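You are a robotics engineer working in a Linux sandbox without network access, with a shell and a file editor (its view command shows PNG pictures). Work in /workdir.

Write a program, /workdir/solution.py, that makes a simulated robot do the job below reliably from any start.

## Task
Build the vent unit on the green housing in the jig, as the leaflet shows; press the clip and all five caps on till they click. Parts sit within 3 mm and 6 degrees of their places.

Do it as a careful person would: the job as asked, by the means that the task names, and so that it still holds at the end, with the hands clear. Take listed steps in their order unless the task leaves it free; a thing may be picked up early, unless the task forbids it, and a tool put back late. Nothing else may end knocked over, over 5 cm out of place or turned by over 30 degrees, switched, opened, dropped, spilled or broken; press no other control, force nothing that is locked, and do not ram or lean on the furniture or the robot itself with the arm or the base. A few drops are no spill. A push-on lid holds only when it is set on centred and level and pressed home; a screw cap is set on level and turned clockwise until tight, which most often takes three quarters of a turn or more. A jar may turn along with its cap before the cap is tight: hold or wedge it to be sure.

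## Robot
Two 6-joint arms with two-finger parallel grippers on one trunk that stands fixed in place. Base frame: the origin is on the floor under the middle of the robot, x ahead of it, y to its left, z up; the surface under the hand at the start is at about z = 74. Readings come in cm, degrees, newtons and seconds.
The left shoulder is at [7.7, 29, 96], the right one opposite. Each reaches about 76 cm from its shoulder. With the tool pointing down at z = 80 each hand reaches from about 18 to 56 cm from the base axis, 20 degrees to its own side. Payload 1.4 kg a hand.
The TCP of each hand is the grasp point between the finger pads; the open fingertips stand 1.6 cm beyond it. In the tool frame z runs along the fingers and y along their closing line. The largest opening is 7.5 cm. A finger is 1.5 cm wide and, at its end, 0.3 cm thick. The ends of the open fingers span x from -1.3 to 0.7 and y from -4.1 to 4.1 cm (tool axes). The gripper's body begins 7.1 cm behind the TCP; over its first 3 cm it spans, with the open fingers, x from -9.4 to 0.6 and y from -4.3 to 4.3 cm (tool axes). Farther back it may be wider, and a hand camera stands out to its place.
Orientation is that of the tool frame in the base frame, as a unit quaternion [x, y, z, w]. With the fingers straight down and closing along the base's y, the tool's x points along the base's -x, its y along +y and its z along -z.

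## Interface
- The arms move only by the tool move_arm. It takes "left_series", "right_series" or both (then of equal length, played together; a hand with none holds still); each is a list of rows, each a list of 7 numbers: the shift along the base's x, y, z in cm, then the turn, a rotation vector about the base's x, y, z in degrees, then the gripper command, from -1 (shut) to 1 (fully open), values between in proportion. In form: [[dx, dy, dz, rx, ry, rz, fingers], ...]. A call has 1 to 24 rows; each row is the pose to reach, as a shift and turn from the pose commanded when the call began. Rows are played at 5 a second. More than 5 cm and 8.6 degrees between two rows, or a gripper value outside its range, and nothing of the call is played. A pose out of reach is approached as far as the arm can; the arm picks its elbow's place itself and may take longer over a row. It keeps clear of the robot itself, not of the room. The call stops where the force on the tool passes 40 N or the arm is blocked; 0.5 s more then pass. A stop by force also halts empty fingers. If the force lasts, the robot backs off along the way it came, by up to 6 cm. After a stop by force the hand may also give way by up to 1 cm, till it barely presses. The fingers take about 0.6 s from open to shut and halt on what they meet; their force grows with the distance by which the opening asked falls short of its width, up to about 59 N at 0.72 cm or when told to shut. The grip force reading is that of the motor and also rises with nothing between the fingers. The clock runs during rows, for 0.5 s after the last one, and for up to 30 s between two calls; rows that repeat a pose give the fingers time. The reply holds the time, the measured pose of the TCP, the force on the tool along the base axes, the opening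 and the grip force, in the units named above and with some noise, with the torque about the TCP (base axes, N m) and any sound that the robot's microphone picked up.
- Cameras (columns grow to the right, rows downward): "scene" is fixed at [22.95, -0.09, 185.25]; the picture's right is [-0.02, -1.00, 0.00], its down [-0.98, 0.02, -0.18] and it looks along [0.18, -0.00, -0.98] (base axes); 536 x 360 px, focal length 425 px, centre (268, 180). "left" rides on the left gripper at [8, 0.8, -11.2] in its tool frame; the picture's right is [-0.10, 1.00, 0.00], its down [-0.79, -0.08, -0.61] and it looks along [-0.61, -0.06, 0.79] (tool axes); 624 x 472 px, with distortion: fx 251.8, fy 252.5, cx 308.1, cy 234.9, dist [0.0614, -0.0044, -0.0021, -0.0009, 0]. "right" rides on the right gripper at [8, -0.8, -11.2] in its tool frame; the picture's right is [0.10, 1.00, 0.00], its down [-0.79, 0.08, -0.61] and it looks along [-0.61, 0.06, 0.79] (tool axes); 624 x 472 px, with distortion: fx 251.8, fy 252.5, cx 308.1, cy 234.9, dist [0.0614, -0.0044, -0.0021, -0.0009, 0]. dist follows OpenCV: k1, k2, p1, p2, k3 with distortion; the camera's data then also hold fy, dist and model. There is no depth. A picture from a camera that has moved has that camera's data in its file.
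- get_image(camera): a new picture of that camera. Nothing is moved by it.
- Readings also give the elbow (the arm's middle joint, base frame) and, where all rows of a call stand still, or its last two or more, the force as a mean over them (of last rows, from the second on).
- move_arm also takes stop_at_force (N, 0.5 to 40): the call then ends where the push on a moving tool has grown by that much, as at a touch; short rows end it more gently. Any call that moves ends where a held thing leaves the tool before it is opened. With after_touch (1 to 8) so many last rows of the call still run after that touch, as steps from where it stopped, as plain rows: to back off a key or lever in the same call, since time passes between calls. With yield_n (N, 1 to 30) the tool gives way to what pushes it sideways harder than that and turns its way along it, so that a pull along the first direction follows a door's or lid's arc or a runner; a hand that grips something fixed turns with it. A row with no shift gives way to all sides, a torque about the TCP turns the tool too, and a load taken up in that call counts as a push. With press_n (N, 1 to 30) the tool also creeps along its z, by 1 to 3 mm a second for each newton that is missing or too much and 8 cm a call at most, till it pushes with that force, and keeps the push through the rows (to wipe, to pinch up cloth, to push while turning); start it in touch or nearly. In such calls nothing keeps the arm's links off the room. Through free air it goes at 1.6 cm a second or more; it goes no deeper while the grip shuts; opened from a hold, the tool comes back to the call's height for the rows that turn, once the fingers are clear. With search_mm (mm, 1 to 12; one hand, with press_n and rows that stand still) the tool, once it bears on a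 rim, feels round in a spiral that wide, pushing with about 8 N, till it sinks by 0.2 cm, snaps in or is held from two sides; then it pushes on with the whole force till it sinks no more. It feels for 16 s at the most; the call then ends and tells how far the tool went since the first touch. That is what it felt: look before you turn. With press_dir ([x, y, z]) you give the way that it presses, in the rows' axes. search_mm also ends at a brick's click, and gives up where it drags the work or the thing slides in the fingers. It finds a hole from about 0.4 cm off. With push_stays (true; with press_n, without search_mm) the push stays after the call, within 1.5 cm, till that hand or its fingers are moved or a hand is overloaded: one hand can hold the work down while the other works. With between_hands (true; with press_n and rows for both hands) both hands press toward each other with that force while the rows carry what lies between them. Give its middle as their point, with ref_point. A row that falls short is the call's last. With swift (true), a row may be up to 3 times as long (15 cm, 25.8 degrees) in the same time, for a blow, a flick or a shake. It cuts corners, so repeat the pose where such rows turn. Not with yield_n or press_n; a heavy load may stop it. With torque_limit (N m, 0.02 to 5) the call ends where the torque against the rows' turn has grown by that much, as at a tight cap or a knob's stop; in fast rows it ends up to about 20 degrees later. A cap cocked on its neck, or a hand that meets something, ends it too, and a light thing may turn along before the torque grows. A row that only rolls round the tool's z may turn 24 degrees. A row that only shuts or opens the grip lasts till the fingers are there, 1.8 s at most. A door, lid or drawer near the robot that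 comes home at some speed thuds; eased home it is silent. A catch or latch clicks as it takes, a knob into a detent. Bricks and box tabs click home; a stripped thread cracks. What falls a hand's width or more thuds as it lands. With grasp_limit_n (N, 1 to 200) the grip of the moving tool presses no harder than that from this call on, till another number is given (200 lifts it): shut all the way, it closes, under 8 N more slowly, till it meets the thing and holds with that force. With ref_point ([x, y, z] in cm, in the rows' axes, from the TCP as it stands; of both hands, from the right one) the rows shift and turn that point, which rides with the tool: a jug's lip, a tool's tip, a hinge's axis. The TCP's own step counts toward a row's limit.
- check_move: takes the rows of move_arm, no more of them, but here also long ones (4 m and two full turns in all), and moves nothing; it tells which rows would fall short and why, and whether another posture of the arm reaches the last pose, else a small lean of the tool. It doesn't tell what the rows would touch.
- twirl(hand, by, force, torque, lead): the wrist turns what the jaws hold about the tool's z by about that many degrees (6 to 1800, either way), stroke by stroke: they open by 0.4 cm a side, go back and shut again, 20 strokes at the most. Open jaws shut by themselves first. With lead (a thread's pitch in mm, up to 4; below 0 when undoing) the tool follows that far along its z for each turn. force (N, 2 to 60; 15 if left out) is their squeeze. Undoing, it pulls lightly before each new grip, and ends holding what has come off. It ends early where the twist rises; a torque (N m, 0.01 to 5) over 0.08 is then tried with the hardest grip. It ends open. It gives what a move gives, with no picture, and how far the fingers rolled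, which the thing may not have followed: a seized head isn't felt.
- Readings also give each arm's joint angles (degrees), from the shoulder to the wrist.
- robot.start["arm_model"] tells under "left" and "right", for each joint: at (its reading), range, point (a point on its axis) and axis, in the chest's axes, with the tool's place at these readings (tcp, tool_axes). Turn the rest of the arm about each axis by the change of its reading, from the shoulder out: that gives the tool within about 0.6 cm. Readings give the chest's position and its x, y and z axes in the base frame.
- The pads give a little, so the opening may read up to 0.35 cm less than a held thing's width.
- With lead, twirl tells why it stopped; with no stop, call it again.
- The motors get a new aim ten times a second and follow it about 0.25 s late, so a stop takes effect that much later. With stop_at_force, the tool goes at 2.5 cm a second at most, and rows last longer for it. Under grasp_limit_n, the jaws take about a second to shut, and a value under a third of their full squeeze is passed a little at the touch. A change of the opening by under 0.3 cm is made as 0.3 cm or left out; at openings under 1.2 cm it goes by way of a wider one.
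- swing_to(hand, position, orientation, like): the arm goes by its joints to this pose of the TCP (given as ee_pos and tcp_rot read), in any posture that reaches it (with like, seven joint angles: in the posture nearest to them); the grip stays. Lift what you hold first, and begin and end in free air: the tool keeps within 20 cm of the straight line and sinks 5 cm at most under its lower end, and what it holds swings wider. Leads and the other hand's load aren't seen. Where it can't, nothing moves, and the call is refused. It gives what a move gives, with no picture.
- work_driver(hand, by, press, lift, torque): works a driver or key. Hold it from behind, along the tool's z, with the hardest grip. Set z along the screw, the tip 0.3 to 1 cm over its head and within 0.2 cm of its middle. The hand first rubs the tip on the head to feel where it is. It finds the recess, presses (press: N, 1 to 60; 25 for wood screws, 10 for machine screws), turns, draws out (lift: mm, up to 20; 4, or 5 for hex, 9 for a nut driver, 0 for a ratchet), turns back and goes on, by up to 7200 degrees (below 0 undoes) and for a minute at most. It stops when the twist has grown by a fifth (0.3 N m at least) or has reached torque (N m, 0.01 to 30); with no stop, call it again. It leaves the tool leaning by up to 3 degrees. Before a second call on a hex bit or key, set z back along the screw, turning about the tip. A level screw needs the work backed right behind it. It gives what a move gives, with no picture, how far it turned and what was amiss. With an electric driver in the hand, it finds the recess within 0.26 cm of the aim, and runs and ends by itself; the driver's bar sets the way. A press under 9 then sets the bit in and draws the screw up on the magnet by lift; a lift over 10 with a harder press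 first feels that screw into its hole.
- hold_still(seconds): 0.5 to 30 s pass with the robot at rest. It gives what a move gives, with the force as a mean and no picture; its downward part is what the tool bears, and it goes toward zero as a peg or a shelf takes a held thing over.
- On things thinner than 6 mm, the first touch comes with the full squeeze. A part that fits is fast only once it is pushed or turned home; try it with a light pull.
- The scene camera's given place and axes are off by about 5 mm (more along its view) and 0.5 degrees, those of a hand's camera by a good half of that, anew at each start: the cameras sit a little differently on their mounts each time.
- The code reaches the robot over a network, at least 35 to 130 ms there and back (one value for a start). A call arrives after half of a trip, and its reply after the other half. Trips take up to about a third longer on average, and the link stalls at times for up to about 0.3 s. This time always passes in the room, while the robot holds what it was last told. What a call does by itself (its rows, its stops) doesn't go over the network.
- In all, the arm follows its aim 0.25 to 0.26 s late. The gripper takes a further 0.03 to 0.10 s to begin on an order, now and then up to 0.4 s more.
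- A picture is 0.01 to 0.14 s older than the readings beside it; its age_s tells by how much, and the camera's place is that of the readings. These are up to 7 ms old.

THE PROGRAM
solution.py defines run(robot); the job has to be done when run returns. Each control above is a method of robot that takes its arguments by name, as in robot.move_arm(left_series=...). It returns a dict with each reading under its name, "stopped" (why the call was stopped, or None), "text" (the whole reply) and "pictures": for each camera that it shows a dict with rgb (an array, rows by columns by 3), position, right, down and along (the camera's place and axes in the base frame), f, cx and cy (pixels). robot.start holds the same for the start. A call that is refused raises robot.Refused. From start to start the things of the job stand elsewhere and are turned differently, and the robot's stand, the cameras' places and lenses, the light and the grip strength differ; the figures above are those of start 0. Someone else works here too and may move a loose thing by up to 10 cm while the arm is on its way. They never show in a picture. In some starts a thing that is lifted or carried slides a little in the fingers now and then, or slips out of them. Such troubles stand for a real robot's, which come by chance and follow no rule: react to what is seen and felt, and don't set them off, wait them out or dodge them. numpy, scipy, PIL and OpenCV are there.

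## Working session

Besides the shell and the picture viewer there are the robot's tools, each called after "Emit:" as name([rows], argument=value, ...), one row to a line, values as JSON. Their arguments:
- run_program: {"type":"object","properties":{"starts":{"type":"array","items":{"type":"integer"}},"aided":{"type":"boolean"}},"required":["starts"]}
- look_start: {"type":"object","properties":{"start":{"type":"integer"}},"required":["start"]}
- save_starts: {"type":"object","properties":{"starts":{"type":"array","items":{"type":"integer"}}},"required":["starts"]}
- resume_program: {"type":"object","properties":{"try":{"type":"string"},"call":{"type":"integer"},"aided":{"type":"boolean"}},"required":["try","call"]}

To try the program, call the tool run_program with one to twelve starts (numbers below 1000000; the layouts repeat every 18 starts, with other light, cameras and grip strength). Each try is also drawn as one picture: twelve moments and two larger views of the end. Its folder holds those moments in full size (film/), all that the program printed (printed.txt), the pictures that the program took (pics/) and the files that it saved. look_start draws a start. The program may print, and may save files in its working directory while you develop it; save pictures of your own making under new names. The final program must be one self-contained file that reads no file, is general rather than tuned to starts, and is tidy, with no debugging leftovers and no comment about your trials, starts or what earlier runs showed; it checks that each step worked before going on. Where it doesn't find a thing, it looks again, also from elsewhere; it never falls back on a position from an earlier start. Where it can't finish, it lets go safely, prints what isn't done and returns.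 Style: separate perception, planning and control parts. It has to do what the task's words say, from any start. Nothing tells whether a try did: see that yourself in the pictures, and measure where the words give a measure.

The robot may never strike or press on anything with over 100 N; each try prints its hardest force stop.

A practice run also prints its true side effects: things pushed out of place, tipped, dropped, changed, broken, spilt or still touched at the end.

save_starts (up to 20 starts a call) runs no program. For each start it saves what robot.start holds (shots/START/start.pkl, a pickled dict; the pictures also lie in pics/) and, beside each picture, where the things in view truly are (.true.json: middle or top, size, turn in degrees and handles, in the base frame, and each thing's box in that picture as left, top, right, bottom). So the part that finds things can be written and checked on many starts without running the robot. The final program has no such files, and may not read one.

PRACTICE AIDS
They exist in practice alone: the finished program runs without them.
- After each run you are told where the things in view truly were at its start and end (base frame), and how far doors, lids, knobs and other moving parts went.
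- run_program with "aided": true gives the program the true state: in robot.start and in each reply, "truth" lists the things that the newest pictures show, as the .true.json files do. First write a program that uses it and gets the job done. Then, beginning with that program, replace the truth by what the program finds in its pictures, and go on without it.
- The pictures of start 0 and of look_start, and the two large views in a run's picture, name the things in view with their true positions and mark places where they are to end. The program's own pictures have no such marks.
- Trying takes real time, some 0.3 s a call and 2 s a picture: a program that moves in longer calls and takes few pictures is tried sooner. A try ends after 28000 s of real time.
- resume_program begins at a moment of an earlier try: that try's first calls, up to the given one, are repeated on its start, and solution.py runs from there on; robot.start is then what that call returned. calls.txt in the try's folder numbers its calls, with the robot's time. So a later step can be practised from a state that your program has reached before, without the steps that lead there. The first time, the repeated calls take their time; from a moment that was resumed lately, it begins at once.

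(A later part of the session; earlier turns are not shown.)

Emit:
run_program(starts=[22,16], aided=true)

```text
start 22: the program ran to its end; ended at 79 s after 36 calls; force stops 3, the hardest at 40 N; side effects: none; picture: runs/024_start22/film.png
truly, at the start (base frame, cm): brass bush middle [36.7, -10.5, 75.2], turned 8.0 degrees; fan wheel middle [63.3, -25.2, 75.1], turned -90.0 degrees; pleated filter middle [65.8, 33.0, 76.9], turned 0.0 degrees; rubber damper middle [52.3, -17.7, 74.6], turned 7.0 degrees; pleated filter middle [65.8, 28.5, 76.9], turned 0.0 degrees; rubber damper middle [54.9, -13.1, 74.6], turned -23.0 degrees; pleated filter middle [65.8, 24.0, 76.9], turned 0.0 degrees; rubber damper middle [48.6, -29.4, 74.6], turned 166.0 degrees; pleated filter middle [65.8, 19.5, 76.9], turned 0.0 degrees; rubber damper middle [40.6, -17.0, 74.6], turned 62.0 degrees; slotted vent cover middle [47.5, 38.2, 75.0], turned 94.0 degrees; spindle clip middle [41.9, -4.0, 74.5], turned 26.0 degrees; corner cap middle [42.0, -29.4, 74.7], turned 80.0 degrees; corner cap middle [73.0, -19.6, 74.7], turned 175.0 degrees; corner cap middle [50.9, -13.8, 74.7], turned 81.0 degrees; corner cap middle [51.6, -36.7, 74.7], turned 122.0 degrees
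truly, at the end (base frame, cm): brass bush middle [36.7, -10.5, 75.2], turned 8.0 degrees; fan wheel middle [63.3, -25.2, 75.1], turned -90.0 degrees; pleated filter middle [65.8, 33.0, 76.9], turned 0.0 degrees; rubber damper middle [52.3, -17.7, 74.6], turned 7.0 degrees; pleated filter middle [65.8, 28.5, 76.9], turned 0.0 degrees; rubber damper middle [54.9, -13.1, 74.6], turned -23.0 degrees; pleated filter middle [65.8, 24.0, 76.9], turned 0.0 degrees; rubber damper middle [48.6, -29.4, 74.6], turned 166.0 degrees; pleated filter middle [65.8, 19.5, 76.9], turned 0.0 degrees; rubber damper middle [40.6, -17.0, 74.6], turned 62.0 degrees; slotted vent cover middle [47.5, 38.2, 75.0], turned 94.0 degrees; spindle clip middle [41.9, -4.0, 74.5], turned 26.0 degrees; corner cap middle [42.0, -29.4, 74.7], turned 80.0 degrees; corner cap middle [73.0, -19.6, 74.7], turned 175.0 degrees; corner cap middle [50.9, -13.8, 74.7], turned 81.0 degrees; corner cap middle [51.6, -36.7, 74.7], turned 122.0 degrees
83]  
right 20 0.3 got 20.9 err [ 0.1 -0.7  0.9 -0.8  0.1  0.3] F [-3.8, -0.1, -0.5] [75.92, -29.88, 91.93]  
right 16 0.3 got 18.3 err [ 0.1 -1.1  2.3 -1.3 -0.   0.3] F [-5.4, -0.3, -0.5] [76.04, -29.9, 91.55]  
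right 13 0.3 got 18.6 err [ 0.1 -2.   5.6 -1.2  0.   0.3] F [-15.8, 0.4, -2.1] [75.48, -29.92, 90.1]  
right 10 0.3 got 20.8 err [ 0.2  0.8 10.8 -0.7  0.1  0.4] F [1.5, 1.2, -0.2] [73.79, -29.87, 84.69] stopped in row 5 (right hand): 
right 8 0.3 got 19.8 err [ 0.1  0.7 11.8  0.3 -0.1  0.2] F [1.7, -0.4, -2.2] [73.04, -29.9, 82.7] stopped in row 12 (right hand) 
right 6 0.3 got 20.3 err [ 0.2 -0.2 14.3 -1.3 -0.1  0.1] F [3.2, -0.3, -0.6] [72.88, -29.85, 82.08] stopped in row 11 (right hand) 
right 30 0.3 got 29.6 err [ 0.   0.7 -0.4  0.5 -0.1 -0.1] F [0.3, -0.4, -0.7] [74.8, -29.97, 90.77]  
right 13 1 got 13.9 err [ 0.  -1.3  0.9 -1.  -0.1 -0.1] F [-5.3, -0.1, 0.0] [76.49, -29.96, 92.73]  
right 30 1 got 28.7 err [ 0.   1.7 -1.3  1.4 -0.1 -0.1] F [6.6, -0.1, 0.4] [74.74, -29.98, 89.96]  
right 10 1 got 13.1 err [ 0.2 -1.6  3.1 -1.9  0.  -0.1] F [-15.6, 0.6, -2.3] [76.44, -29.79, 91.8]  
right 40 1 got 38.8 err [ 0.1  1.4 -1.2  1.5 -0.1 -0.1] F [4.8, -0.1, 0.6] [73.4, -29.91, 89.99]  
left 40 1 got 40.4 err [ 0.1 -0.4  0.4  0.2  0.   0.3] F [-1.5, 0.7, 0.5] [73.43, 29.89, 91.38]  
left 25 0.3 got 26.0 err [ 0.  -0.8  1.  -0.6  0.   0.3] F [-1.9, 0.2, -0.7] [75.39, 29.92, 91.88]  
left 20 0.3 got 20.2 err [ 0.  -0.4  0.2 -0.2 -0.   0.3] F [-1.9, -0.7, -0.5] [75.94, 29.9, 91.93]  
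left 16 0.3 got 16.8 err [ 0.  -0.6  0.8 -0.6 -0.   0.3] F [-2.5, 0.2, -0.3] [76.2, 29.93, 91.86]  
left 13 0.3 got 14.2 err [ 0.  -0.8  1.2 -0.8 -0.   0.3] F [-2.4, 0.8, 0.3] [76.36, 29.92, 91.9]  
left 10 0.3 got 9.2 err [ 0.1  0.2 -0.8  0.1  0.   0.3] F [4.0, 0.3, -0.1] [76.62, 29.82, 91.94]  
left 8 0.3 got 9.4 err [ 0.  -0.7  1.4 -0.9 -0.   0.3] F [0.6, 0.0, 0.4] [76.57, 29.9, 91.68]  
left 6 0.3 got 8.4 err [ 0.  -1.   2.4 -1.4 -0.   0.3] F [3.2, 0.0, -1.6] [76.61, 29.95, 91.45]  
left 30 0.3 got 29.3 err [ 0.   0.8 -0.7  0.5 -0.   0.3] F [2.4, -0.4, -0.1] [74.93, 29.93, 90.89]  
left 13 1 got 14.0 err [ 0.1 -0.8  1.  -0.6 -0.   0.3] F [-2.4, -0.6, 0.1] [76.33, 29.88, 91.91]  
left 30 1 got 29.8 err [-0.   0.5 -0.2  0.2 -0.   0.2] F [2.3, -0.6, 0.8] [74.89, 29.96, 90.97]  
left 10 1 got 10.7 err [-0.  -0.7  0.7 -0.4 -0.   0.2] F [-1.7, 0.4, -0.4] [76.49, 29.97, 92.03]  
left 40 1 got 39.7 err [ 0.1  0.5 -0.3  0.2  0.   0.3] F [4.5, -0.5, 0.2] [73.57, 29.87, 90.81]

start 16: the program ran to its end; ended at 75 s after 34 calls; force stops 2, the hardest at 40 N; side effects: none; picture: runs/024_start16/film.png
truly, at the start (base frame, cm): brass bush middle [41.1, -9.5, 75.2], turned -96.0 degrees; fan wheel middle [62.8, -12.5, 75.1], turned -35.0 degrees; pleated filter middle [60.8, 38.0, 76.9], turned 0.0 degrees; rubber damper middle [50.7, -31.1, 74.6], turned -83.0 degrees; pleated filter middle [60.8, 33.5, 76.9], turned 0.0 degrees; rubber damper middle [58.1, -35.0, 74.6], turned -145.0 degrees; pleated filter middle [60.8, 29.0, 76.9], turned 0.0 degrees; rubber damper middle [44.5, -37.0, 74.6], turned -178.0 degrees; pleated filter middle [60.8, 24.5, 76.9], turned 0.0 degrees; rubber damper middle [51.5, -37.4, 74.6], turned -7.0 degrees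; slotted vent cover middle [43.6, 27.5, 75.0], turned -58.0 degrees; spindle clip middle [77.3, -30.4, 74.5], turned 99.0 degrees; corner cap middle [51.1, -8.3, 74.7], turned -79.0 degrees; corner cap middle [46.9, -10.8, 74.7], turned -33.0 degrees; corner cap middle [33.6, -11.0, 74.7], turned 133.0 degrees; corner cap middle [43.3, -15.7, 74.7], turned 85.0 degrees
truly, at the end (base frame, cm): brass bush middle [41.1, -9.5, 75.2], turned -96.0 degrees; fan wheel middle [62.8, -12.5, 75.1], turned -35.0 degrees; pleated filter middle [60.8, 38.0, 76.9], turned 0.0 degrees; rubber damper middle [50.7, -31.1, 74.6], turned -83.0 degrees; pleated filter middle [60.8, 33.5, 76.9], turned 0.0 degrees; rubber damper middle [58.1, -35.0, 74.6], turned -145.0 degrees; pleated filter middle [60.8, 29.0, 76.9], turned 0.0 degrees; rubber damper middle [44.5, -37.0, 74.6], turned -178.0 degrees; pleated filter middle [60.8, 24.5, 76.9], turned 0.0 degrees; rubber damper middle [51.5, -37.4, 74.6], turned -7.0 degrees; slotted vent cover middle [43.6, 27.5, 75.0], turned -58.0 degrees; spindle clip middle [77.3, -30.4, 74.5], turned 99.0 degrees; corner cap middle [51.1, -8.3, 74.7], turned -79.0 degrees; corner cap middle [46.9, -10.8, 74.7], turned -33.0 degrees; corner cap middle [33.6, -11.0, 74.7], turned 133.0 degrees; corner cap middle [43.3, -15.7, 74.7], turned 85.0 degrees
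0.0] [75.34, -29.97, 91.87]  
right 20 0.3 got 20.7 err [ 0.  -0.6  0.7 -0.6 -0.   0.1] F [4.6, 0.8, 0.6] [75.89, -29.98, 91.92]  
right 16 0.3 got 17.8 err [ 0.  -1.1  1.8 -1.1 -0.   0.1] F [-6.6, -0.1, -0.1] [76.11, -29.98, 91.85]  
right 13 0.3 got 14.7 err [ 0.  -1.   1.7 -1.  -0.   0.1] F [-3.8, 0.0, 0.1] [76.29, -29.97, 91.81]  
right 10 0.3 got 13.3 err [ 0.  -1.9  3.3 -1.8 -0.1  0.1] F [-1.1, 0.6, 0.3] [76.36, -29.99, 91.94]  
right 8 0.3 got 12.6 err [ 0.  -2.2  4.6 -2.4 -0.1  0.1] F [-2.1, 0.0, -0.8] [76.37, -29.99, 91.5]  
right 6 0.3 got 8.9 err [ 0.1 -1.7  2.9 -1.5 -0.   0.1] F [-3.1, -0.5, 0.7] [76.52, -29.88, 91.85]  
right 30 0.3 got 30.2 err [ 0.   0.4  0.2 -0.1 -0.1  0.1] F [2.5, 0.4, 0.2] [74.84, -29.98, 90.83]  
right 13 1 got 16.2 err [ 0.  -1.8  3.2 -1.7 -0.1  0.1] F [-1.6, 0.0, -0.2] [76.17, -29.98, 91.88]  
right 30 1 got 30.1 err [ 0.   0.4  0.1 -0.2 -0.1  0.1] F [3.4, 0.6, -0.3] [74.89, -29.98, 90.92]  
right 10 1 got 11.3 err [ 0.  -1.2  1.3 -0.9 -0.1  0.1] F [3.6, 0.5, 0.4] [76.52, -29.98, 92.32]  
right 40 1 got 39.5 err [-0.   0.4 -0.5  0.2 -0.1  0.1] F [1.6, -0.2, 0.9] [73.63, -30.05, 91.04]  
left 40 1 got 41.9 err [ 0.2 -1.4  1.9 -0.5  0.1  0. ] F [-3.3, -0.7, -0.4] [73.18, 29.73, 91.48]  
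left 25 0.3 got 26.2 err [ 0.2 -0.8  1.2 -0.9  0.1  0.1] F [-3.0, -0.6, -0.4] [75.43, 29.75, 91.86]  
left 20 0.3 got 22.0 err [ 0.2 -1.2  2.  -1.3  0.1  0.1] F [-3.7, 0.4, -0.1] [75.84, 29.75, 91.91]  
left 16 0.3 got 17.6 err [ 0.1 -0.5  1.6 -1.1 -0.   0.1] F [-7.3, 0.3, -1.2] [76.11, 29.89, 91.24]  
left 13 0.3 got 19.7 err [ 0.1 -2.2  6.7 -1.4 -0.   0.1] F [-18.8, 0.2, -2.7] [75.22, 29.9, 89.56]  
left 10 0.3 got 22.6 err [ 0.1 -2.1 12.6 -1.9  0.1  0.1] F [-32.6, 0.0, -5.4] [73.79, 29.87, 85.35]  
left 8 0.3 got 21.9 err [ 0.2 -0.2 13.9 -2.3  0.2  0.1] F [0.9, 0.7, -0.6] [73.49, 29.76, 83.48] stopped in row 4 (left hand):  
left 6 0.3 got 19.4 err [ 0.1  1.7 13.4 -0.7  0.1  0.2] F [1.8, -0.6, -0.8] [72.93, 29.83, 81.77] stopped in row 12 (left hand): 
left 30 0.3 got 29.2 err [ 0.   0.8 -0.8  1.2  0.   0. ] F [0.1, 0.3, -0.2] [74.74, 29.96, 90.69]  
left 13 1 got 16.8 err [ 0.1 -2.7  3.8 -2.9  0.1  0. ] F [-6.8, 0.2, -1.5] [76.44, 29.87, 92.81]  
left 30 1 got 29.5 err [ 0.1  1.5 -0.5  0.7  0.  -0. ] F [6.1, 0.2, 0.7] [74.71, 29.88, 89.78]  
left 10 1 got 13.8 err [ 0.1 -2.6  3.8 -2.9  0.1 -0. ] F [-6.3, -0.3, -0.5] [76.6, 29.87, 92.69]  
left 40 1 got 39.3 err [ 0.   1.1 -0.7  1.1  0.  -0. ] F [6.2, 0.3, 0.6] [73.39, 29.94, 90.09]
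```

```bash
cd /workdir && cat runs/024_start22/printed.txt runs/024_start16/printed.txt
```

```text
right 40 1 got 40.1 err [ 0.1 -0.2  0.1  0.3 -0.   0.3] F [-3.9, 0.1, -1.0] [73.46, -29.88, 91.3]  
right 25 0.3 got 25.8 err [ 0.1 -0.6  0.8 -0.8  0.   0.3] F [-3.2, -0.2, -0.4] [75.49, -29.9, 91.83]  
right 20 0.3 got 20.9 err [ 0.1 -0.7  0.9 -0.8  0.1  0.3] F [-3.8, -0.1, -0.5] [75.92, -29.88, 91.93]  
right 16 0.3 got 18.3 err [ 0.1 -1.1  2.3 -1.3 -0.   0.3] F [-5.4, -0.3, -0.5] [76.04, -29.9, 91.55]  
right 13 0.3 got 18.6 err [ 0.1 -2.   5.6 -1.2  0.   0.3] F [-15.8, 0.4, -2.1] [75.48, -29.92, 90.1]  
right 10 0.3 got 20.8 err [ 0.2  0.8 10.8 -0.7  0.1  0.4] F [1.5, 1.2, -0.2] [73.79, -29.87, 84.69] stopped in row 5 (right hand): 
right 8 0.3 got 19.8 err [ 0.1  0.7 11.8  0.3 -0.1  0.2] F [1.7, -0.4, -2.2] [73.04, -29.9, 82.7] stopped in row 12 (right hand) 
right 6 0.3 got 20.3 err [ 0.2 -0.2 14.3 -1.3 -0.1  0.1] F [3.2, -0.3, -0.6] [72.88, -29.85, 82.08] stopped in row 11 (right hand) 
right 30 0.3 got 29.6 err [ 0.   0.7 -0.4  0.5 -0.1 -0.1] F [0.3, -0.4, -0.7] [74.8, -29.97, 90.77]  
right 13 1 got 13.9 err [ 0.  -1.3  0.9 -1.  -0.1 -0.1] F [-5.3, -0.1, 0.0] [76.49, -29.96, 92.73]  
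right 30 1 got 28.7 err [ 0.   1.7 -1.3  1.4 -0.1 -0.1] F [6.6, -0.1, 0.4] [74.74, -29.98, 89.96]  
right 10 1 got 13.1 err [ 0.2 -1.6  3.1 -1.9  0.  -0.1] F [-15.6, 0.6, -2.3] [76.44, -29.79, 91.8]  
right 40 1 got 38.8 err [ 0.1  1.4 -1.2  1.5 -0.1 -0.1] F [4.8, -0.1, 0.6] [73.4, -29.91, 89.99]  
left 40 1 got 40.4 err [ 0.1 -0.4  0.4  0.2  0.   0.3] F [-1.5, 0.7, 0.5] [73.43, 29.89, 91.38]  
left 25 0.3 got 26.0 err [ 0.  -0.8  1.  -0.6  0.   0.3] F [-1.9, 0.2, -0.7] [75.39, 29.92, 91.88]  
left 20 0.3 got 20.2 err [ 0.  -0.4  0.2 -0.2 -0.   0.3] F [-1.9, -0.7, -0.5] [75.94, 29.9, 91.93]  
left 16 0.3 got 16.8 err [ 0.  -0.6  0.8 -0.6 -0.   0.3] F [-2.5, 0.2, -0.3] [76.2, 29.93, 91.86]  
left 13 0.3 got 14.2 err [ 0.  -0.8  1.2 -0.8 -0.   0.3] F [-2.4, 0.8, 0.3] [76.36, 29.92, 91.9]  
left 10 0.3 got 9.2 err [ 0.1  0.2 -0.8  0.1  0.   0.3] F [4.0, 0.3, -0.1] [76.62, 29.82, 91.94]  
left 8 0.3 got 9.4 err [ 0.  -0.7  1.4 -0.9 -0.   0.3] F [0.6, 0.0, 0.4] [76.57, 29.9, 91.68]  
left 6 0.3 got 8.4 err [ 0.  -1.   2.4 -1.4 -0.   0.3] F [3.2, 0.0, -1.6] [76.61, 29.95, 91.45]  
left 30 0.3 got 29.3 err [ 0.   0.8 -0.7  0.5 -0.   0.3] F [2.4, -0.4, -0.1] [74.93, 29.93, 90.89]  
left 13 1 got 14.0 err [ 0.1 -0.8  1.  -0.6 -0.   0.3] F [-2.4, -0.6, 0.1] [76.33, 29.88, 91.91]  
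left 30 1 got 29.8 err [-0.   0.5 -0.2  0.2 -0.   0.2] F [2.3, -0.6, 0.8] [74.89, 29.96, 90.97]  
left 10 1 got 10.7 err [-0.  -0.7  0.7 -0.4 -0.   0.2] F [-1.7, 0.4, -0.4] [76.49, 29.97, 92.03]  
left 40 1 got 39.7 err [ 0.1  0.5 -0.3  0.2  0.   0.3] F [4.5, -0.5, 0.2] [73.57, 29.87, 90.81]  
right 40 1 got 39.7 err [ 0.1 -0.2 -0.3  1.3 -0.1  0.1] F [-6.6, 0.3, -1.7] [73.31, -29.84, 91.26]  
right 25 0.3 got 26.3 err [ 0.  -1.   1.3 -0.7 -0.   0.1] F [-2.3, 1.0, 0.0] [75.34, -29.97, 91.87]  
right 20 0.3 got 20.7 err [ 0.  -0.6  0.7 -0.6 -0.   0.1] F [4.6, 0.8, 0.6] [75.89, -29.98, 91.92]  
right 16 0.3 got 17.8 err [ 0.  -1.1  1.8 -1.1 -0.   0.1] F [-6.6, -0.1, -0.1] [76.11, -29.98, 91.85]  
right 13 0.3 got 14.7 err [ 0.  -1.   1.7 -1.  -0.   0.1] F [-3.8, 0.0, 0.1] [76.29, -29.97, 91.81]  
right 10 0.3 got 13.3 err [ 0.  -1.9  3.3 -1.8 -0.1  0.1] F [-1.1, 0.6, 0.3] [76.36, -29.99, 91.94]  
right 8 0.3 got 12.6 err [ 0.  -2.2  4.6 -2.4 -0.1  0.1] F [-2.1, 0.0, -0.8] [76.37, -29.99, 91.5]  
right 6 0.3 got 8.9 err [ 0.1 -1.7  2.9 -1.5 -0.   0.1] F [-3.1, -0.5, 0.7] [76.52, -29.88, 91.85]  
right 30 0.3 got 30.2 err [ 0.   0.4  0.2 -0.1 -0.1  0.1] F [2.5, 0.4, 0.2] [74.84, -29.98, 90.83]  
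right 13 1 got 16.2 err [ 0.  -1.8  3.2 -1.7 -0.1  0.1] F [-1.6, 0.0, -0.2] [76.17, -29.98, 91.88]  
right 30 1 got 30.1 err [ 0.   0.4  0.1 -0.2 -0.1  0.1] F [3.4, 0.6, -0.3] [74.89, -29.98, 90.92]  
right 10 1 got 11.3 err [ 0.  -1.2  1.3 -0.9 -0.1  0.1] F [3.6, 0.5, 0.4] [76.52, -29.98, 92.32]  
right 40 1 got 39.5 err [-0.   0.4 -0.5  0.2 -0.1  0.1] F [1.6, -0.2, 0.9] [73.63, -30.05, 91.04]  
left 40 1 got 41.9 err [ 0.2 -1.4  1.9 -0.5  0.1  0. ] F [-3.3, -0.7, -0.4] [73.18, 29.73, 91.48]  
left 25 0.3 got 26.2 err [ 0.2 -0.8  1.2 -0.9  0.1  0.1] F [-3.0, -0.6, -0.4] [75.43, 29.75, 91.86]  
left 20 0.3 got 22.0 err [ 0.2 -1.2  2.  -1.3  0.1  0.1] F [-3.7, 0.4, -0.1] [75.84, 29.75, 91.91]  
left 16 0.3 got 17.6 err [ 0.1 -0.5  1.6 -1.1 -0.   0.1] F [-7.3, 0.3, -1.2] [76.11, 29.89, 91.24]  
left 13 0.3 got 19.7 err [ 0.1 -2.2  6.7 -1.4 -0.   0.1] F [-18.8, 0.2, -2.7] [75.22, 29.9, 89.56]  
left 10 0.3 got 22.6 err [ 0.1 -2.1 12.6 -1.9  0.1  0.1] F [-32.6, 0.0, -5.4] [73.79, 29.87, 85.35]  
left 8 0.3 got 21.9 err [ 0.2 -0.2 13.9 -2.3  0.2  0.1] F [0.9, 0.7, -0.6] [73.49, 29.76, 83.48] stopped in row 4 (left hand):  
left 6 0.3 got 19.4 err [ 0.1  1.7 13.4 -0.7  0.1  0.2] F [1.8, -0.6, -0.8] [72.93, 29.83, 81.77] stopped in row 12 (left hand): 
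left 30 0.3 got 29.2 err [ 0.   0.8 -0.8  1.2  0.   0. ] F [0.1, 0.3, -0.2] [74.74, 29.96, 90.69]  
left 13 1 got 16.8 err [ 0.1 -2.7  3.8 -2.9  0.1  0. ] F [-6.8, 0.2, -1.5] [76.44, 29.87, 92.81]  
left 30 1 got 29.5 err [ 0.1  1.5 -0.5  0.7  0.  -0. ] F [6.1, 0.2, 0.7] [74.71, 29.88, 89.78]  
left 10 1 got 13.8 err [ 0.1 -2.6  3.8 -2.9  0.1 -0. ] F [-6.3, -0.3, -0.5] [76.6, 29.87, 92.69]  
left 40 1 got 39.3 err [ 0.   1.1 -0.7  1.1  0.  -0. ] F [6.2, 0.3, 0.6] [73.39, 29.94, 90.09]  
```

```bash
cd /workdir && ls && wc -l src/*.py && cat src/a_geom.py src/b_shapes.py
```

```text
ba.py
ba0.py
bp.py
build.py
cal.pkl
cams.pkl
col.py
col2.py
devlog.py
dv.py
e1.py
e2.py
e3.py
e4.py
ed.py
em.py
em2.py
em3.py
exlib.py
ff.py
fr.py
hs.py
kin.py
lib.py
lint.py
mk.py
mont.py
obs.pkl
old
pics
runs
rv.py
shots
solution.py
src
src_bak1
start0
t1.py
t10.py
t11.py
t12.py
t13.py
t14.py
t15.py
t16.py
t17.py
t18.py
t19.py
t2.py
t20.py
t21.py
t22.py
t23.py
t24.py
t25.py
t26.py
t27.py
t28.py
t29.py
t3.py
t30.py
t4.py
t5.py
t6.py
t7.py
t8.py
t9.py
v
x_bend.py
x_body.py
x_cam.py
x_dip.py
x_fric.py
x_fric2.py
x_job.py
x_survey.py
x_tr.py
  247 src/a_geom.py
  191 src/b_shapes.py
  243 src/c_vision.py
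  258 src/c_wfind.py
  130 src/d_kinematics.py
  257 src/e_plan.py
  192 src/f_control.py
  358 src/g_job.py
 1876 total
"""Builds the vent unit on the housing in the jig with a two-armed robot.

Lengths are in cm and angles in degrees.  Poses are 4 x 4 matrices.  The file has these parts:
geometry, shapes of the things, perception, planning, control, and the job itself.
"""
import itertools
from collections import namedtuple
from contextlib import suppress
from functools import cached_property, lru_cache
from operator import attrgetter

import cv2
import numpy as np
from scipy.linalg import block_diag, eigh
from scipy.ndimage import gaussian_filter1d, map_coordinates, maximum_filter1d
from scipy.spatial import ConvexHull
from scipy.spatial.transform import Rotation

# ======================================================================================
# Geometry
# ======================================================================================

UP = np.array([0.0, 0.0, 1.0])


def unit(v):
    v = np.asarray(v, float)
    return v / np.maximum(np.linalg.norm(v, axis=-1, keepdims=True), 1e-12)


def turn(rotvec):
    """Rotation matrix of a rotation vector in degrees."""
    return cv2.Rodrigues(np.radians(np.asarray(rotvec, float)))[0]


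def turn_of(matrix):
    """Rotation vector, in degrees, of a rotation matrix."""
    return Rotation.from_matrix(matrix[:3, :3]).as_rotvec(degrees=True)


def pose(place=(0, 0, 0), axes=None):
    T = np.eye(4)
    T[:3, 3] = place
    if axes is not None:
        T[:3, :3] = axes
    return T


def flat_pose(place, yaw=0.0):
    return pose(place, turn([0, 0, yaw]))


def inverse(T):
    return pose(-T[:3, :3].T @ T[:3, 3], T[:3, :3].T)


def apply(T, points):
    """Many points moved by one pose, or one point moved by many poses."""
    return np.asarray(points, float) @ np.swapaxes(T[..., :3, :3], -1, -2) + T[..., :3, 3]


def shifted(T, shift):
    return pose(T[:3, 3] + shift, T[:3, :3])


def nudged(T, step):
    """T moved by a step of six numbers (shift, turn) in its own axes."""
    return T @ pose(step[:3], turn(step[3:]))


def step_between(A, B):
    """The step for which nudged(A, step) is B."""
    D = inverse(A) @ B
    return np.r_[D[:3, 3], turn_of(D)]


def heading_of(vector):
    return np.degrees(np.arctan2(vector[..., 1], vector[..., 0]))


def yaw_of(T):
    return heading_of(T[:3, 0])


def tilt_of(T):
    return np.degrees(np.arccos(np.clip(T[2, 2], -1, 1)))


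def wrap(angle, period=360.0):
    return (angle + period / 2) % period - period / 2


class Block:
    """A convex solid with flat faces."""

    def __init__(self, corners, stuff):
        self.stuff = stuff
        self.corners = np.asarray(corners, float)
        hull = ConvexHull(self.corners)
        planes = hull.equations
        first = np.argmax(planes[:, :3] @ planes[:, :3].T > 0.99999, axis=1)
        self.planes = planes[np.unique(first)]
        edges = {}
        for k, (triangle, others) in enumerate(zip(hull.simplices, hull.neighbors)):
            for corner, other in zip(triangle, others):
                if first[k] != first[other]:
                    edges[tuple(sorted(set(triangle) - {corner}))] = (planes[k, :3], planes[other, :3])
        self.edges = [(self.corners[a], self.corners[b], faces) for (a, b), faces in sorted(edges.items())]


def box(x, y, z, stuff, yaw=0):
    return Block(np.array(list(itertools.product(x, y, z))) @ turn([0, 0, yaw]).T, stuff)


Drum = namedtuple("Drum", "x y radius bottom top stuff")


class Shape:
    """A rigid thing made of blocks and upright drums, with points along its edges.

    A solid whose stuff is ANY only hides what is behind it.
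    """

    def __init__(self, solids, spacing=0.25, fewest=0):
        self.solids = solids
        self.blocks = [s for s in solids if isinstance(s, Block)]
        self.drums = [s for s in solids if isinstance(s, Drum)]
        self.stuff = np.array([s.stuff for s in self.blocks + self.drums])
        most = max([len(b.planes) for b in self.blocks], default=1)
        self.planes = np.array([np.resize(b.planes, (most, 4)) for b in self.blocks], np.float32)
        self.rounds = np.array([d[:5] for d in self.drums], float).reshape(-1, 5)
        self.spacing = spacing
        rows = []
        for block in self.blocks:
            for a, b, faces in block.edges:
                rows += [np.r_[a + t * (b - a), unit(b - a), faces[0], faces[1]]
                         for t in self._fractions(np.linalg.norm(b - a), fewest * (np.linalg.norm(b - a) > 0.3))]
        for drum in self.drums:
            for angle in 2 * np.pi * self._fractions(max(2 * np.pi * drum.radius, 12 * spacing)):
                out = np.array([np.cos(angle), np.sin(angle), 0])
                for z, end in ((drum.bottom, -UP), (drum.top, UP)):
                    if end[2] > 0 or drum.top - drum.bottom > 0.1:
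                        rows.append(np.r_[drum.radius * out + [drum.x, drum.y, z], -out[1], out[0], 0, out, end])
        self.rows = np.array(rows)
        corners = [b.corners for b in self.blocks]
        corners += [[(x - r, y - r, bottom), (x + r, y + r, top)] for x, y, r, bottom, top in self.rounds]
        self.low, self.high = np.vstack(corners).min(0), np.vstack(corners).max(0)

    def _fractions(self, length, fewest=0):
        count = max(int(length / self.spacing + 0.37), fewest)
        return (np.arange(count) + 0.5) / max(count, 1)

    def outline(self, eye):
        """Points on the edges and outlines that face the eye, and the directions of these edges."""
        sight = eye - self.rows[:, :3]
        facing = ((sight * self.rows[:, 6:9]).sum(1) > 0) | ((sight * self.rows[:, 9:]).sum(1) > 0)
        points, ways = [self.rows[:, :3]], [self.rows[:, 3:6]]
        for x, y, radius, bottom, top in self.rounds:
            heights = bottom + (top - bottom) * self._fractions(top - bottom)
            toward = np.arctan2(eye[1] - y, eye[0] - x)
            spread = np.arccos(min(radius / np.hypot(eye[0] - x, eye[1] - y), 1.0))
            for angle in (toward - spread, toward + spread):
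                foot = [x + radius * np.cos(angle), y + radius * np.sin(angle), 0]
                points.append(foot + heights[:, None] * UP)
                ways.append(np.tile(UP, (len(heights), 1)))
        points, ways = np.vstack(points), np.vstack(ways)
        return points, ways, np.r_[facing, np.ones(len(points) - len(facing), bool)]

    def cast(self, eye, rays):
        """For each ray: how far it goes to this shape, what stuff it meets and the normal there."""
        depth, stuff, normal = np.full(len(rays), np.inf), np.zeros(len(rays), int), np.zeros((len(rays), 3))
        with np.errstate(divide="ignore", invalid="ignore"):
            ends = (np.array([self.low, self.high]) - eye)[:, None] / rays
            near = np.flatnonzero(ends.min(0).max(1) <= ends.max(0).min(1))
            if not len(near):
                return depth, stuff, normal
            rays = rays[near]
            hits = [hit(eye, rays) for hit, solids in ((self._hit_blocks, self.blocks), (self._hit_drums, self.drums))
                    if solids]
        reach, normals = np.hstack([h[0] for h in hits]), np.hstack([h[1] for h in hits])
        each, first = np.arange(len(rays)), reach.argmin(1)
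        depth[near], stuff[near], normal[near] = reach[each, first], self.stuff[first], normals[each, first]
        return depth, stuff, normal

    def _hit_blocks(self, eye, rays):
        normals = self.planes[..., :3]
        slope = np.einsum("bpk,rk->prb", normals, rays.astype(np.float32), optimize=True)
        t = -(normals @ eye + self.planes[..., 3]).T[:, None].astype(np.float32) / slope
        entries = np.where(slope < 0, t, -np.inf)
        enter, leave = entries.max(0), np.where(slope >= 0, t, np.inf).min(0)
        reach = np.where((enter < leave) & (enter > 0), enter, np.inf)
        return reach, normals[np.arange(len(normals)), entries.argmax(0)]

    def _hit_drums(self, eye, rays):
        x, y, radius, bottom, top = self.rounds.T
        ox, oy, dx, dy, dz = eye[0] - x, eye[1] - y, rays[:, :1], rays[:, 1:2], rays[:, 2:]
        a, b = dx * dx + dy * dy, ox * dx + oy * dy
        root = np.sqrt(b * b - a * (ox * ox + oy * oy - radius * radius))
        t_low, t_high = (bottom - eye[2]) / dz, (top - eye[2]) / dz
        wall, lid = (-b - root) / a, np.minimum(t_low, t_high)
        enter, leave = np.maximum(wall, lid), np.minimum((-b + root) / a, np.maximum(t_low, t_high))
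        reach = np.where((enter < leave) & (enter > 0), enter, np.inf)
        side = np.stack([(ox + wall * dx) / radius, (oy + wall * dy) / radius, 0 * wall], -1)
        return reach, np.where((wall > lid)[..., None], side, -np.sign(dz)[..., None] * UP)


def cast(things, eye, rays):
    """Casts rays at (shape, pose) pairs: depth, stuff, normal and the index of what each ray meets."""
    depth, stuff = np.full(len(rays), 1e4), np.zeros(len(rays), int)
    normal, index = np.zeros((len(rays), 3)), np.full(len(rays), -1)
    for k, (shape, T) in enumerate(things):
        d, s, n = shape.cast(apply(inverse(T), eye), rays @ T[:3, :3])
        first = d < depth
        depth[first], stuff[first], normal[first], index[first] = d[first], s[first], n[first] @ T[:3, :3].T, k
    return depth, stuff, normal, index


class Lens:
    """Maps between points in a camera's axes and its pixels."""

    def __init__(self, data):
        self.height, self.width = data["rgb"].shape[:2]
        self.focal = np.array([data["f"], data.get("fy", data["f"])], float)
        self.centre = np.array([data["cx"], data["cy"]], float) - 0.5
        self.k1, self.k2, self.p1, self.p2, self.k3 = data.get("dist", np.zeros(5))

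    def _distort(self, xy):
        x, y = xy[..., 0], xy[..., 1]
        r2 = np.minimum(x * x + y * y, 4.0)
        gain = 1 + r2 * (self.k1 + r2 * (self.k2 + r2 * self.k3))
        return np.stack([x * gain + 2 * self.p1 * x * y + self.p2 * (r2 + 2 * x * x),
                         y * gain + 2 * self.p2 * x * y + self.p1 * (r2 + 2 * y * y)], -1)

    def project(self, points):
        return self._distort(points[..., :2] / np.maximum(points[..., 2:], 0.01)) * self.focal + self.centre

    def rays(self, pixels):
        wanted = (np.asarray(pixels, float) - self.centre) / self.focal
        xy = wanted.copy()
        for _ in range(8):
            xy += 0.85 * (wanted - self._distort(xy))
        return unit(np.concatenate([xy, np.ones_like(xy[..., :1])], -1))

    def shows(self, pixels, margin=0):
        return np.all((pixels >= margin) & (pixels <= np.array([self.width, self.height]) - 1 - margin), -1)


# ======================================================================================
# Shapes of the things.  Each stands on z = 0 of its own axes.
# ======================================================================================

ANY, TABLE, GREEN, METAL, DARK, SLATE, WHITE, YELLOW, BRASS, ORANGE, BLUE, PLEATS, STEEL, HOLE = range(14)
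QUARTERS = (0, 90, 180, 270)

PLATE, FLOOR, POST_TOP, PIN_TOP, SPINDLE_TOP = 9.445, 1.18, 3.61, 6.0, 4.3
PIN_PLACES = [(x, y) for x in (5.6, -5.6) for y in (-5.6, 5.6)]
SLOT_DISTANCE, SLOT_WIDTH = 6.3, 0.74
RACK_TOP, RACK_SLOTS = 1.2, (-6.75, -2.25, 2.25, 6.75)


def square(half, bottom, top, stuff):
    return box((-half, half), (-half, half), (bottom, top), stuff)


def jig_solids():
    solids = [square(PLATE, 0, 0.8, METAL), square(7, 0.8, 1.16, GREEN), Drum(0, 0, 0.3, 1.16, 4.25, STEEL)]
    solids += [Drum(x, y, 0.29, POST_TOP, 5.93, GREEN) for x, y in PIN_PLACES]
    for yaw in QUARTERS:
        solids.append(box((4.26, 7), (4.26, 7), (1.16, POST_TOP), GREEN, yaw))
        for side in (-1, 1):
            solids.append(box((7.07, 8.06), (side * 4.04, side * 6.59), (0.8, 1.99), DARK, yaw))
            solids += [box(rib, (side * 3.7, side * 4.26), (1.16, POST_TOP), GREEN, yaw)
                       for rib in ((5.71, 5.93), (6.67, 7))]
    return solids


def rack_solids():
    rails = [box((-2.5, 2.5), (y + side * 0.35, y + side * 0.69), (1.12, 2.3), DARK)
             for y in RACK_SLOTS for side in (-1, 1)]
    return rails + [box((-3.5, 3.5), (-8.88, 8.88), (0, 1.12), DARK)]


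def hole(x, y, radius, height):
    return Drum(x, y, radius, height, height + 0.005, HOLE)


def stack(stuff, *steps):
    """Drums on top of each other, each given by its radius and its top."""
    bottoms = [0] + [top for _, top in steps]
    return [Drum(0, 0, radius, bottom, top, stuff) for (radius, top), bottom in zip(steps, bottoms)]


def cover_solids():
    corners = [(sx * x, sy * y, z) for sx in (-1, 1) for sy in (-1, 1) for x, y in ((7, 6.66), (6.66, 7))
               for z in (0, 0.26)]
    return ([Block(corners, GREEN), Drum(0, 0, 1.3, 0.26, 2.06, GREEN), hole(0, 0, 0.89, 2.06)]
            + [hole(x, y, 0.375, 0.26) for x, y in PIN_PLACES])


class Kind:
    """A kind of part: its shape, and how it is held.

    width is the size between the fingers, tips the height of the fingertips over its underside, squeeze the
    grip in newtons, period the turn after which it looks the same (0 if it is round), and clicks tells whether
    it has to be pressed on.
    """

    def __init__(self, name, count, stuff, solids, width, tips, squeeze, period=0, clicks=False):
        self.name, self.count, self.stuff = name, count, stuff
        self.width, self.tips, self.squeeze, self.period, self.clicks = width, tips, squeeze, period, clicks
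        self.shape = Shape(solids, 0.25 if period else 0.15, 8)
        self.radius, self.height = self.shape.high[0], self.shape.high[2]
        self.small = self.radius < 2


BUSH = Kind("brass bush", 1, BRASS, stack(BRASS, (0.99, 0.26), (0.585, 2.46)) + [hole(0, 0, 0.32, 2.46)],
            width=1.2, tips=1.1, squeeze=30)
FAN = Kind("fan wheel", 1, SLATE,
           stack(SLATE, (4.2, 0.19), (1.19, 2.18)) + [hole(0, 0, 0.64, 2.18), Drum(0, 0, 3.9, 0.3, 1.0, ANY)],
           width=2.4, tips=0.9, squeeze=30)
CLIP = Kind("spindle clip", 1, YELLOW, stack(YELLOW, (0.9, 0.8), (0.78, 0.93)),
            width=1.8, tips=0.25, squeeze=35, clicks=True)
FILTER = Kind("filter", 4, BLUE,
              [box((-4.2, 4.2), (-0.25, 0.25), (0, 3.5), BLUE), box((-3.7, 3.7), (-0.255, 0.255), (0.6, 3.09), PLEATS)],
              width=0.5, tips=2.0, squeeze=50, period=180)
DAMPER = Kind("rubber damper", 4, DARK, stack(DARK, (0.875, 1.17)) + [hole(0, 0, 0.38, 1.17)],
              width=1.8, tips=0.3, squeeze=25)
COVER = Kind("cover", 1, GREEN, cover_solids(), width=2.6, tips=0.7, squeeze=40, period=90)
CAP = Kind("corner cap", 4, WHITE, stack(WHITE, (0.79, 1.21), (0.67, 1.35)),
           width=1.6, tips=0.5, squeeze=35, clicks=True)
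DUST_CAP = Kind("dust cap", 1, ORANGE, stack(ORANGE, (1.67, 1.31), (1.55, 1.45)),
                width=3.4, tips=0.4, squeeze=35, clicks=True)
KINDS = (BUSH, FAN, CLIP, FILTER, DAMPER, COVER, CAP, DUST_CAP)

# Where a part goes, and the height of its underside when it first meets what guides it there.
Seat = namedtuple("Seat", "kind pose entry")
SEATS = ([Seat(BUSH, pose([0, 0, FLOOR]), SPINDLE_TOP), Seat(FAN, pose([0, 0, 1.43]), 3.66),
          Seat(CLIP, pose([0, 0, 3.7]), SPINDLE_TOP)]
         + [Seat(FILTER, flat_pose([0, 0, 0], yaw) @ pose([0, SLOT_DISTANCE, FLOOR]), POST_TOP)
            for yaw in (-90, 180, 0, 90)]
         + [Seat(DAMPER, pose([x, y, POST_TOP]), PIN_TOP) for x, y in PIN_PLACES]
         + [Seat(COVER, pose([0, 0, 4.81]), PIN_TOP)]
         + [Seat(CAP, pose([x, y, 5.07]), PIN_TOP) for x, y in PIN_PLACES]
         + [Seat(DUST_CAP, pose([0, 0, 5.85]), 6.87)])

JIG = Shape(jig_solids())
RACK = Shape(rack_solids())
TABLE_TOP = Shape([square(200, -2, -1, TABLE)], 100)

# Sections through a finger in the tool's axes: z, front x, back x, inner y and outer y.
FINGER_SECTIONS = ((1.6, 0.54, -0.67, 0.0, 0.28), (-0.87, 0.48, -2.63, 0.0, 0.76), (-2.8, 0.52, -4.78, 0.2, 1.49),
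                   (-4.3, 0.52, -6.1, 0.2, 2.13), (-5.15, 0.52, -9.3, 0.2, 2.45))
TIP, TIP_FRONT = FINGER_SECTIONS[0][:2]
WIDEST = 7.5
CAMERA_BODY = Block([(x, y, z) for y in (-2, 2) for x, z in
                     ((8.85, -10.55), (10.1, -12.3), (8.45, -13.6), (0, -12.6), (0, -11.5))], ANY)


def hand_shape(opening):
    return _hand_shape(round(opening * 50) / 50)


@lru_cache(maxsize=None)
def _hand_shape(opening):
    solids = []
    for side in (-1, 1):
        rings = [[(x, side * (opening / 2 + y), z) for x in (front, back) for y in (inner, outer)]
                 for z, front, back, inner, outer in FINGER_SECTIONS]
        solids += [Block(a + b, SLATE) for a, b in zip(rings, rings[1:])]
    half = max(4.5, opening / 2 + 2.7)
    body = [box((-9.5, 0.8), (-half, half), (-9.5, -5.0), ANY), box((-8, 0.5), (-4, 4), (-20, -9.5), ANY)]
    return Shape(solids + body, 0.2)


class Part:
    """One part, and where it is believed to be."""

    def __init__(self, kind, place, score=0.0):
        self.kind, self.pose, self.score = kind, place, score

    def thing(self):
        return self.kind.shape, self.pose


class Load(Part):
    """A part in a hand; its pose is in the tool's axes.

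    The hinge lies between the pads, with its y along the closing line and its z up the part.  The slip is the
    step about the hinge by which the part has moved since it was taken from its origin.  The doubt is how far
    it may be off along the camera's line of sight.
    """

    def __init__(self, kind, held, origin):
        super().__init__(kind, held)
        self.origin = origin
        up = held[:3, 2]
        ahead = unit(np.cross([0, 1, 0], up))
        self.hinge = pose([0, 0, TIP - 0.4], np.array([ahead, np.cross(up, ahead), up]).T)
        self.taken, self.slip, self.doubt = held, np.zeros(6), 0.35

    def move_hinge(self, moved):
        self.slip, self.pose = step_between(self.hinge, moved), moved @ inverse(self.hinge) @ self.taken


class Bench:
    """All that is known of the things, in the jig's axes, whose origin is on the table under the spindle."""

    def __init__(self):
        self.loose, self.fitted = [], []
        self.rack = None
        self.walls, self.off_table = np.zeros((0, 3)), np.zeros((0, 2))

    def is_table(self, point, radius):
        return np.linalg.norm(self.off_table - point[:2], axis=1).min(initial=np.inf) > radius

    def is_open_table(self, point):
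        """Whether a point is over the table, and over neither the jig nor the rack."""
        on_rack = self.rack is not None and np.all(np.abs(apply(inverse(self.rack), point))[:2] < RACK.high[:2] + 0.4)
        return np.abs(point[:2]).max() > PLATE + 0.4 and not on_rack

    def unit_things(self, without=None):
        return [(JIG, np.eye(4))] + [part.thing() for part in self.fitted if part is not without]

    def table_things(self, without=None):
        things = [part.thing() for part in self.loose if part is not without]
        return things + ([] if self.rack is None else [(RACK, self.rack)])

    def things(self, without=None):
        return self.unit_things(without) + self.table_things(without)

    def loose_of(self, kind):
        return [part for part in self.loose if part.kind is kind]

    def missing(self):
        known = [part.kind for part in self.loose + self.fitted]
        return [kind for kind in KINDS if known.count(kind) < kind.count]
```

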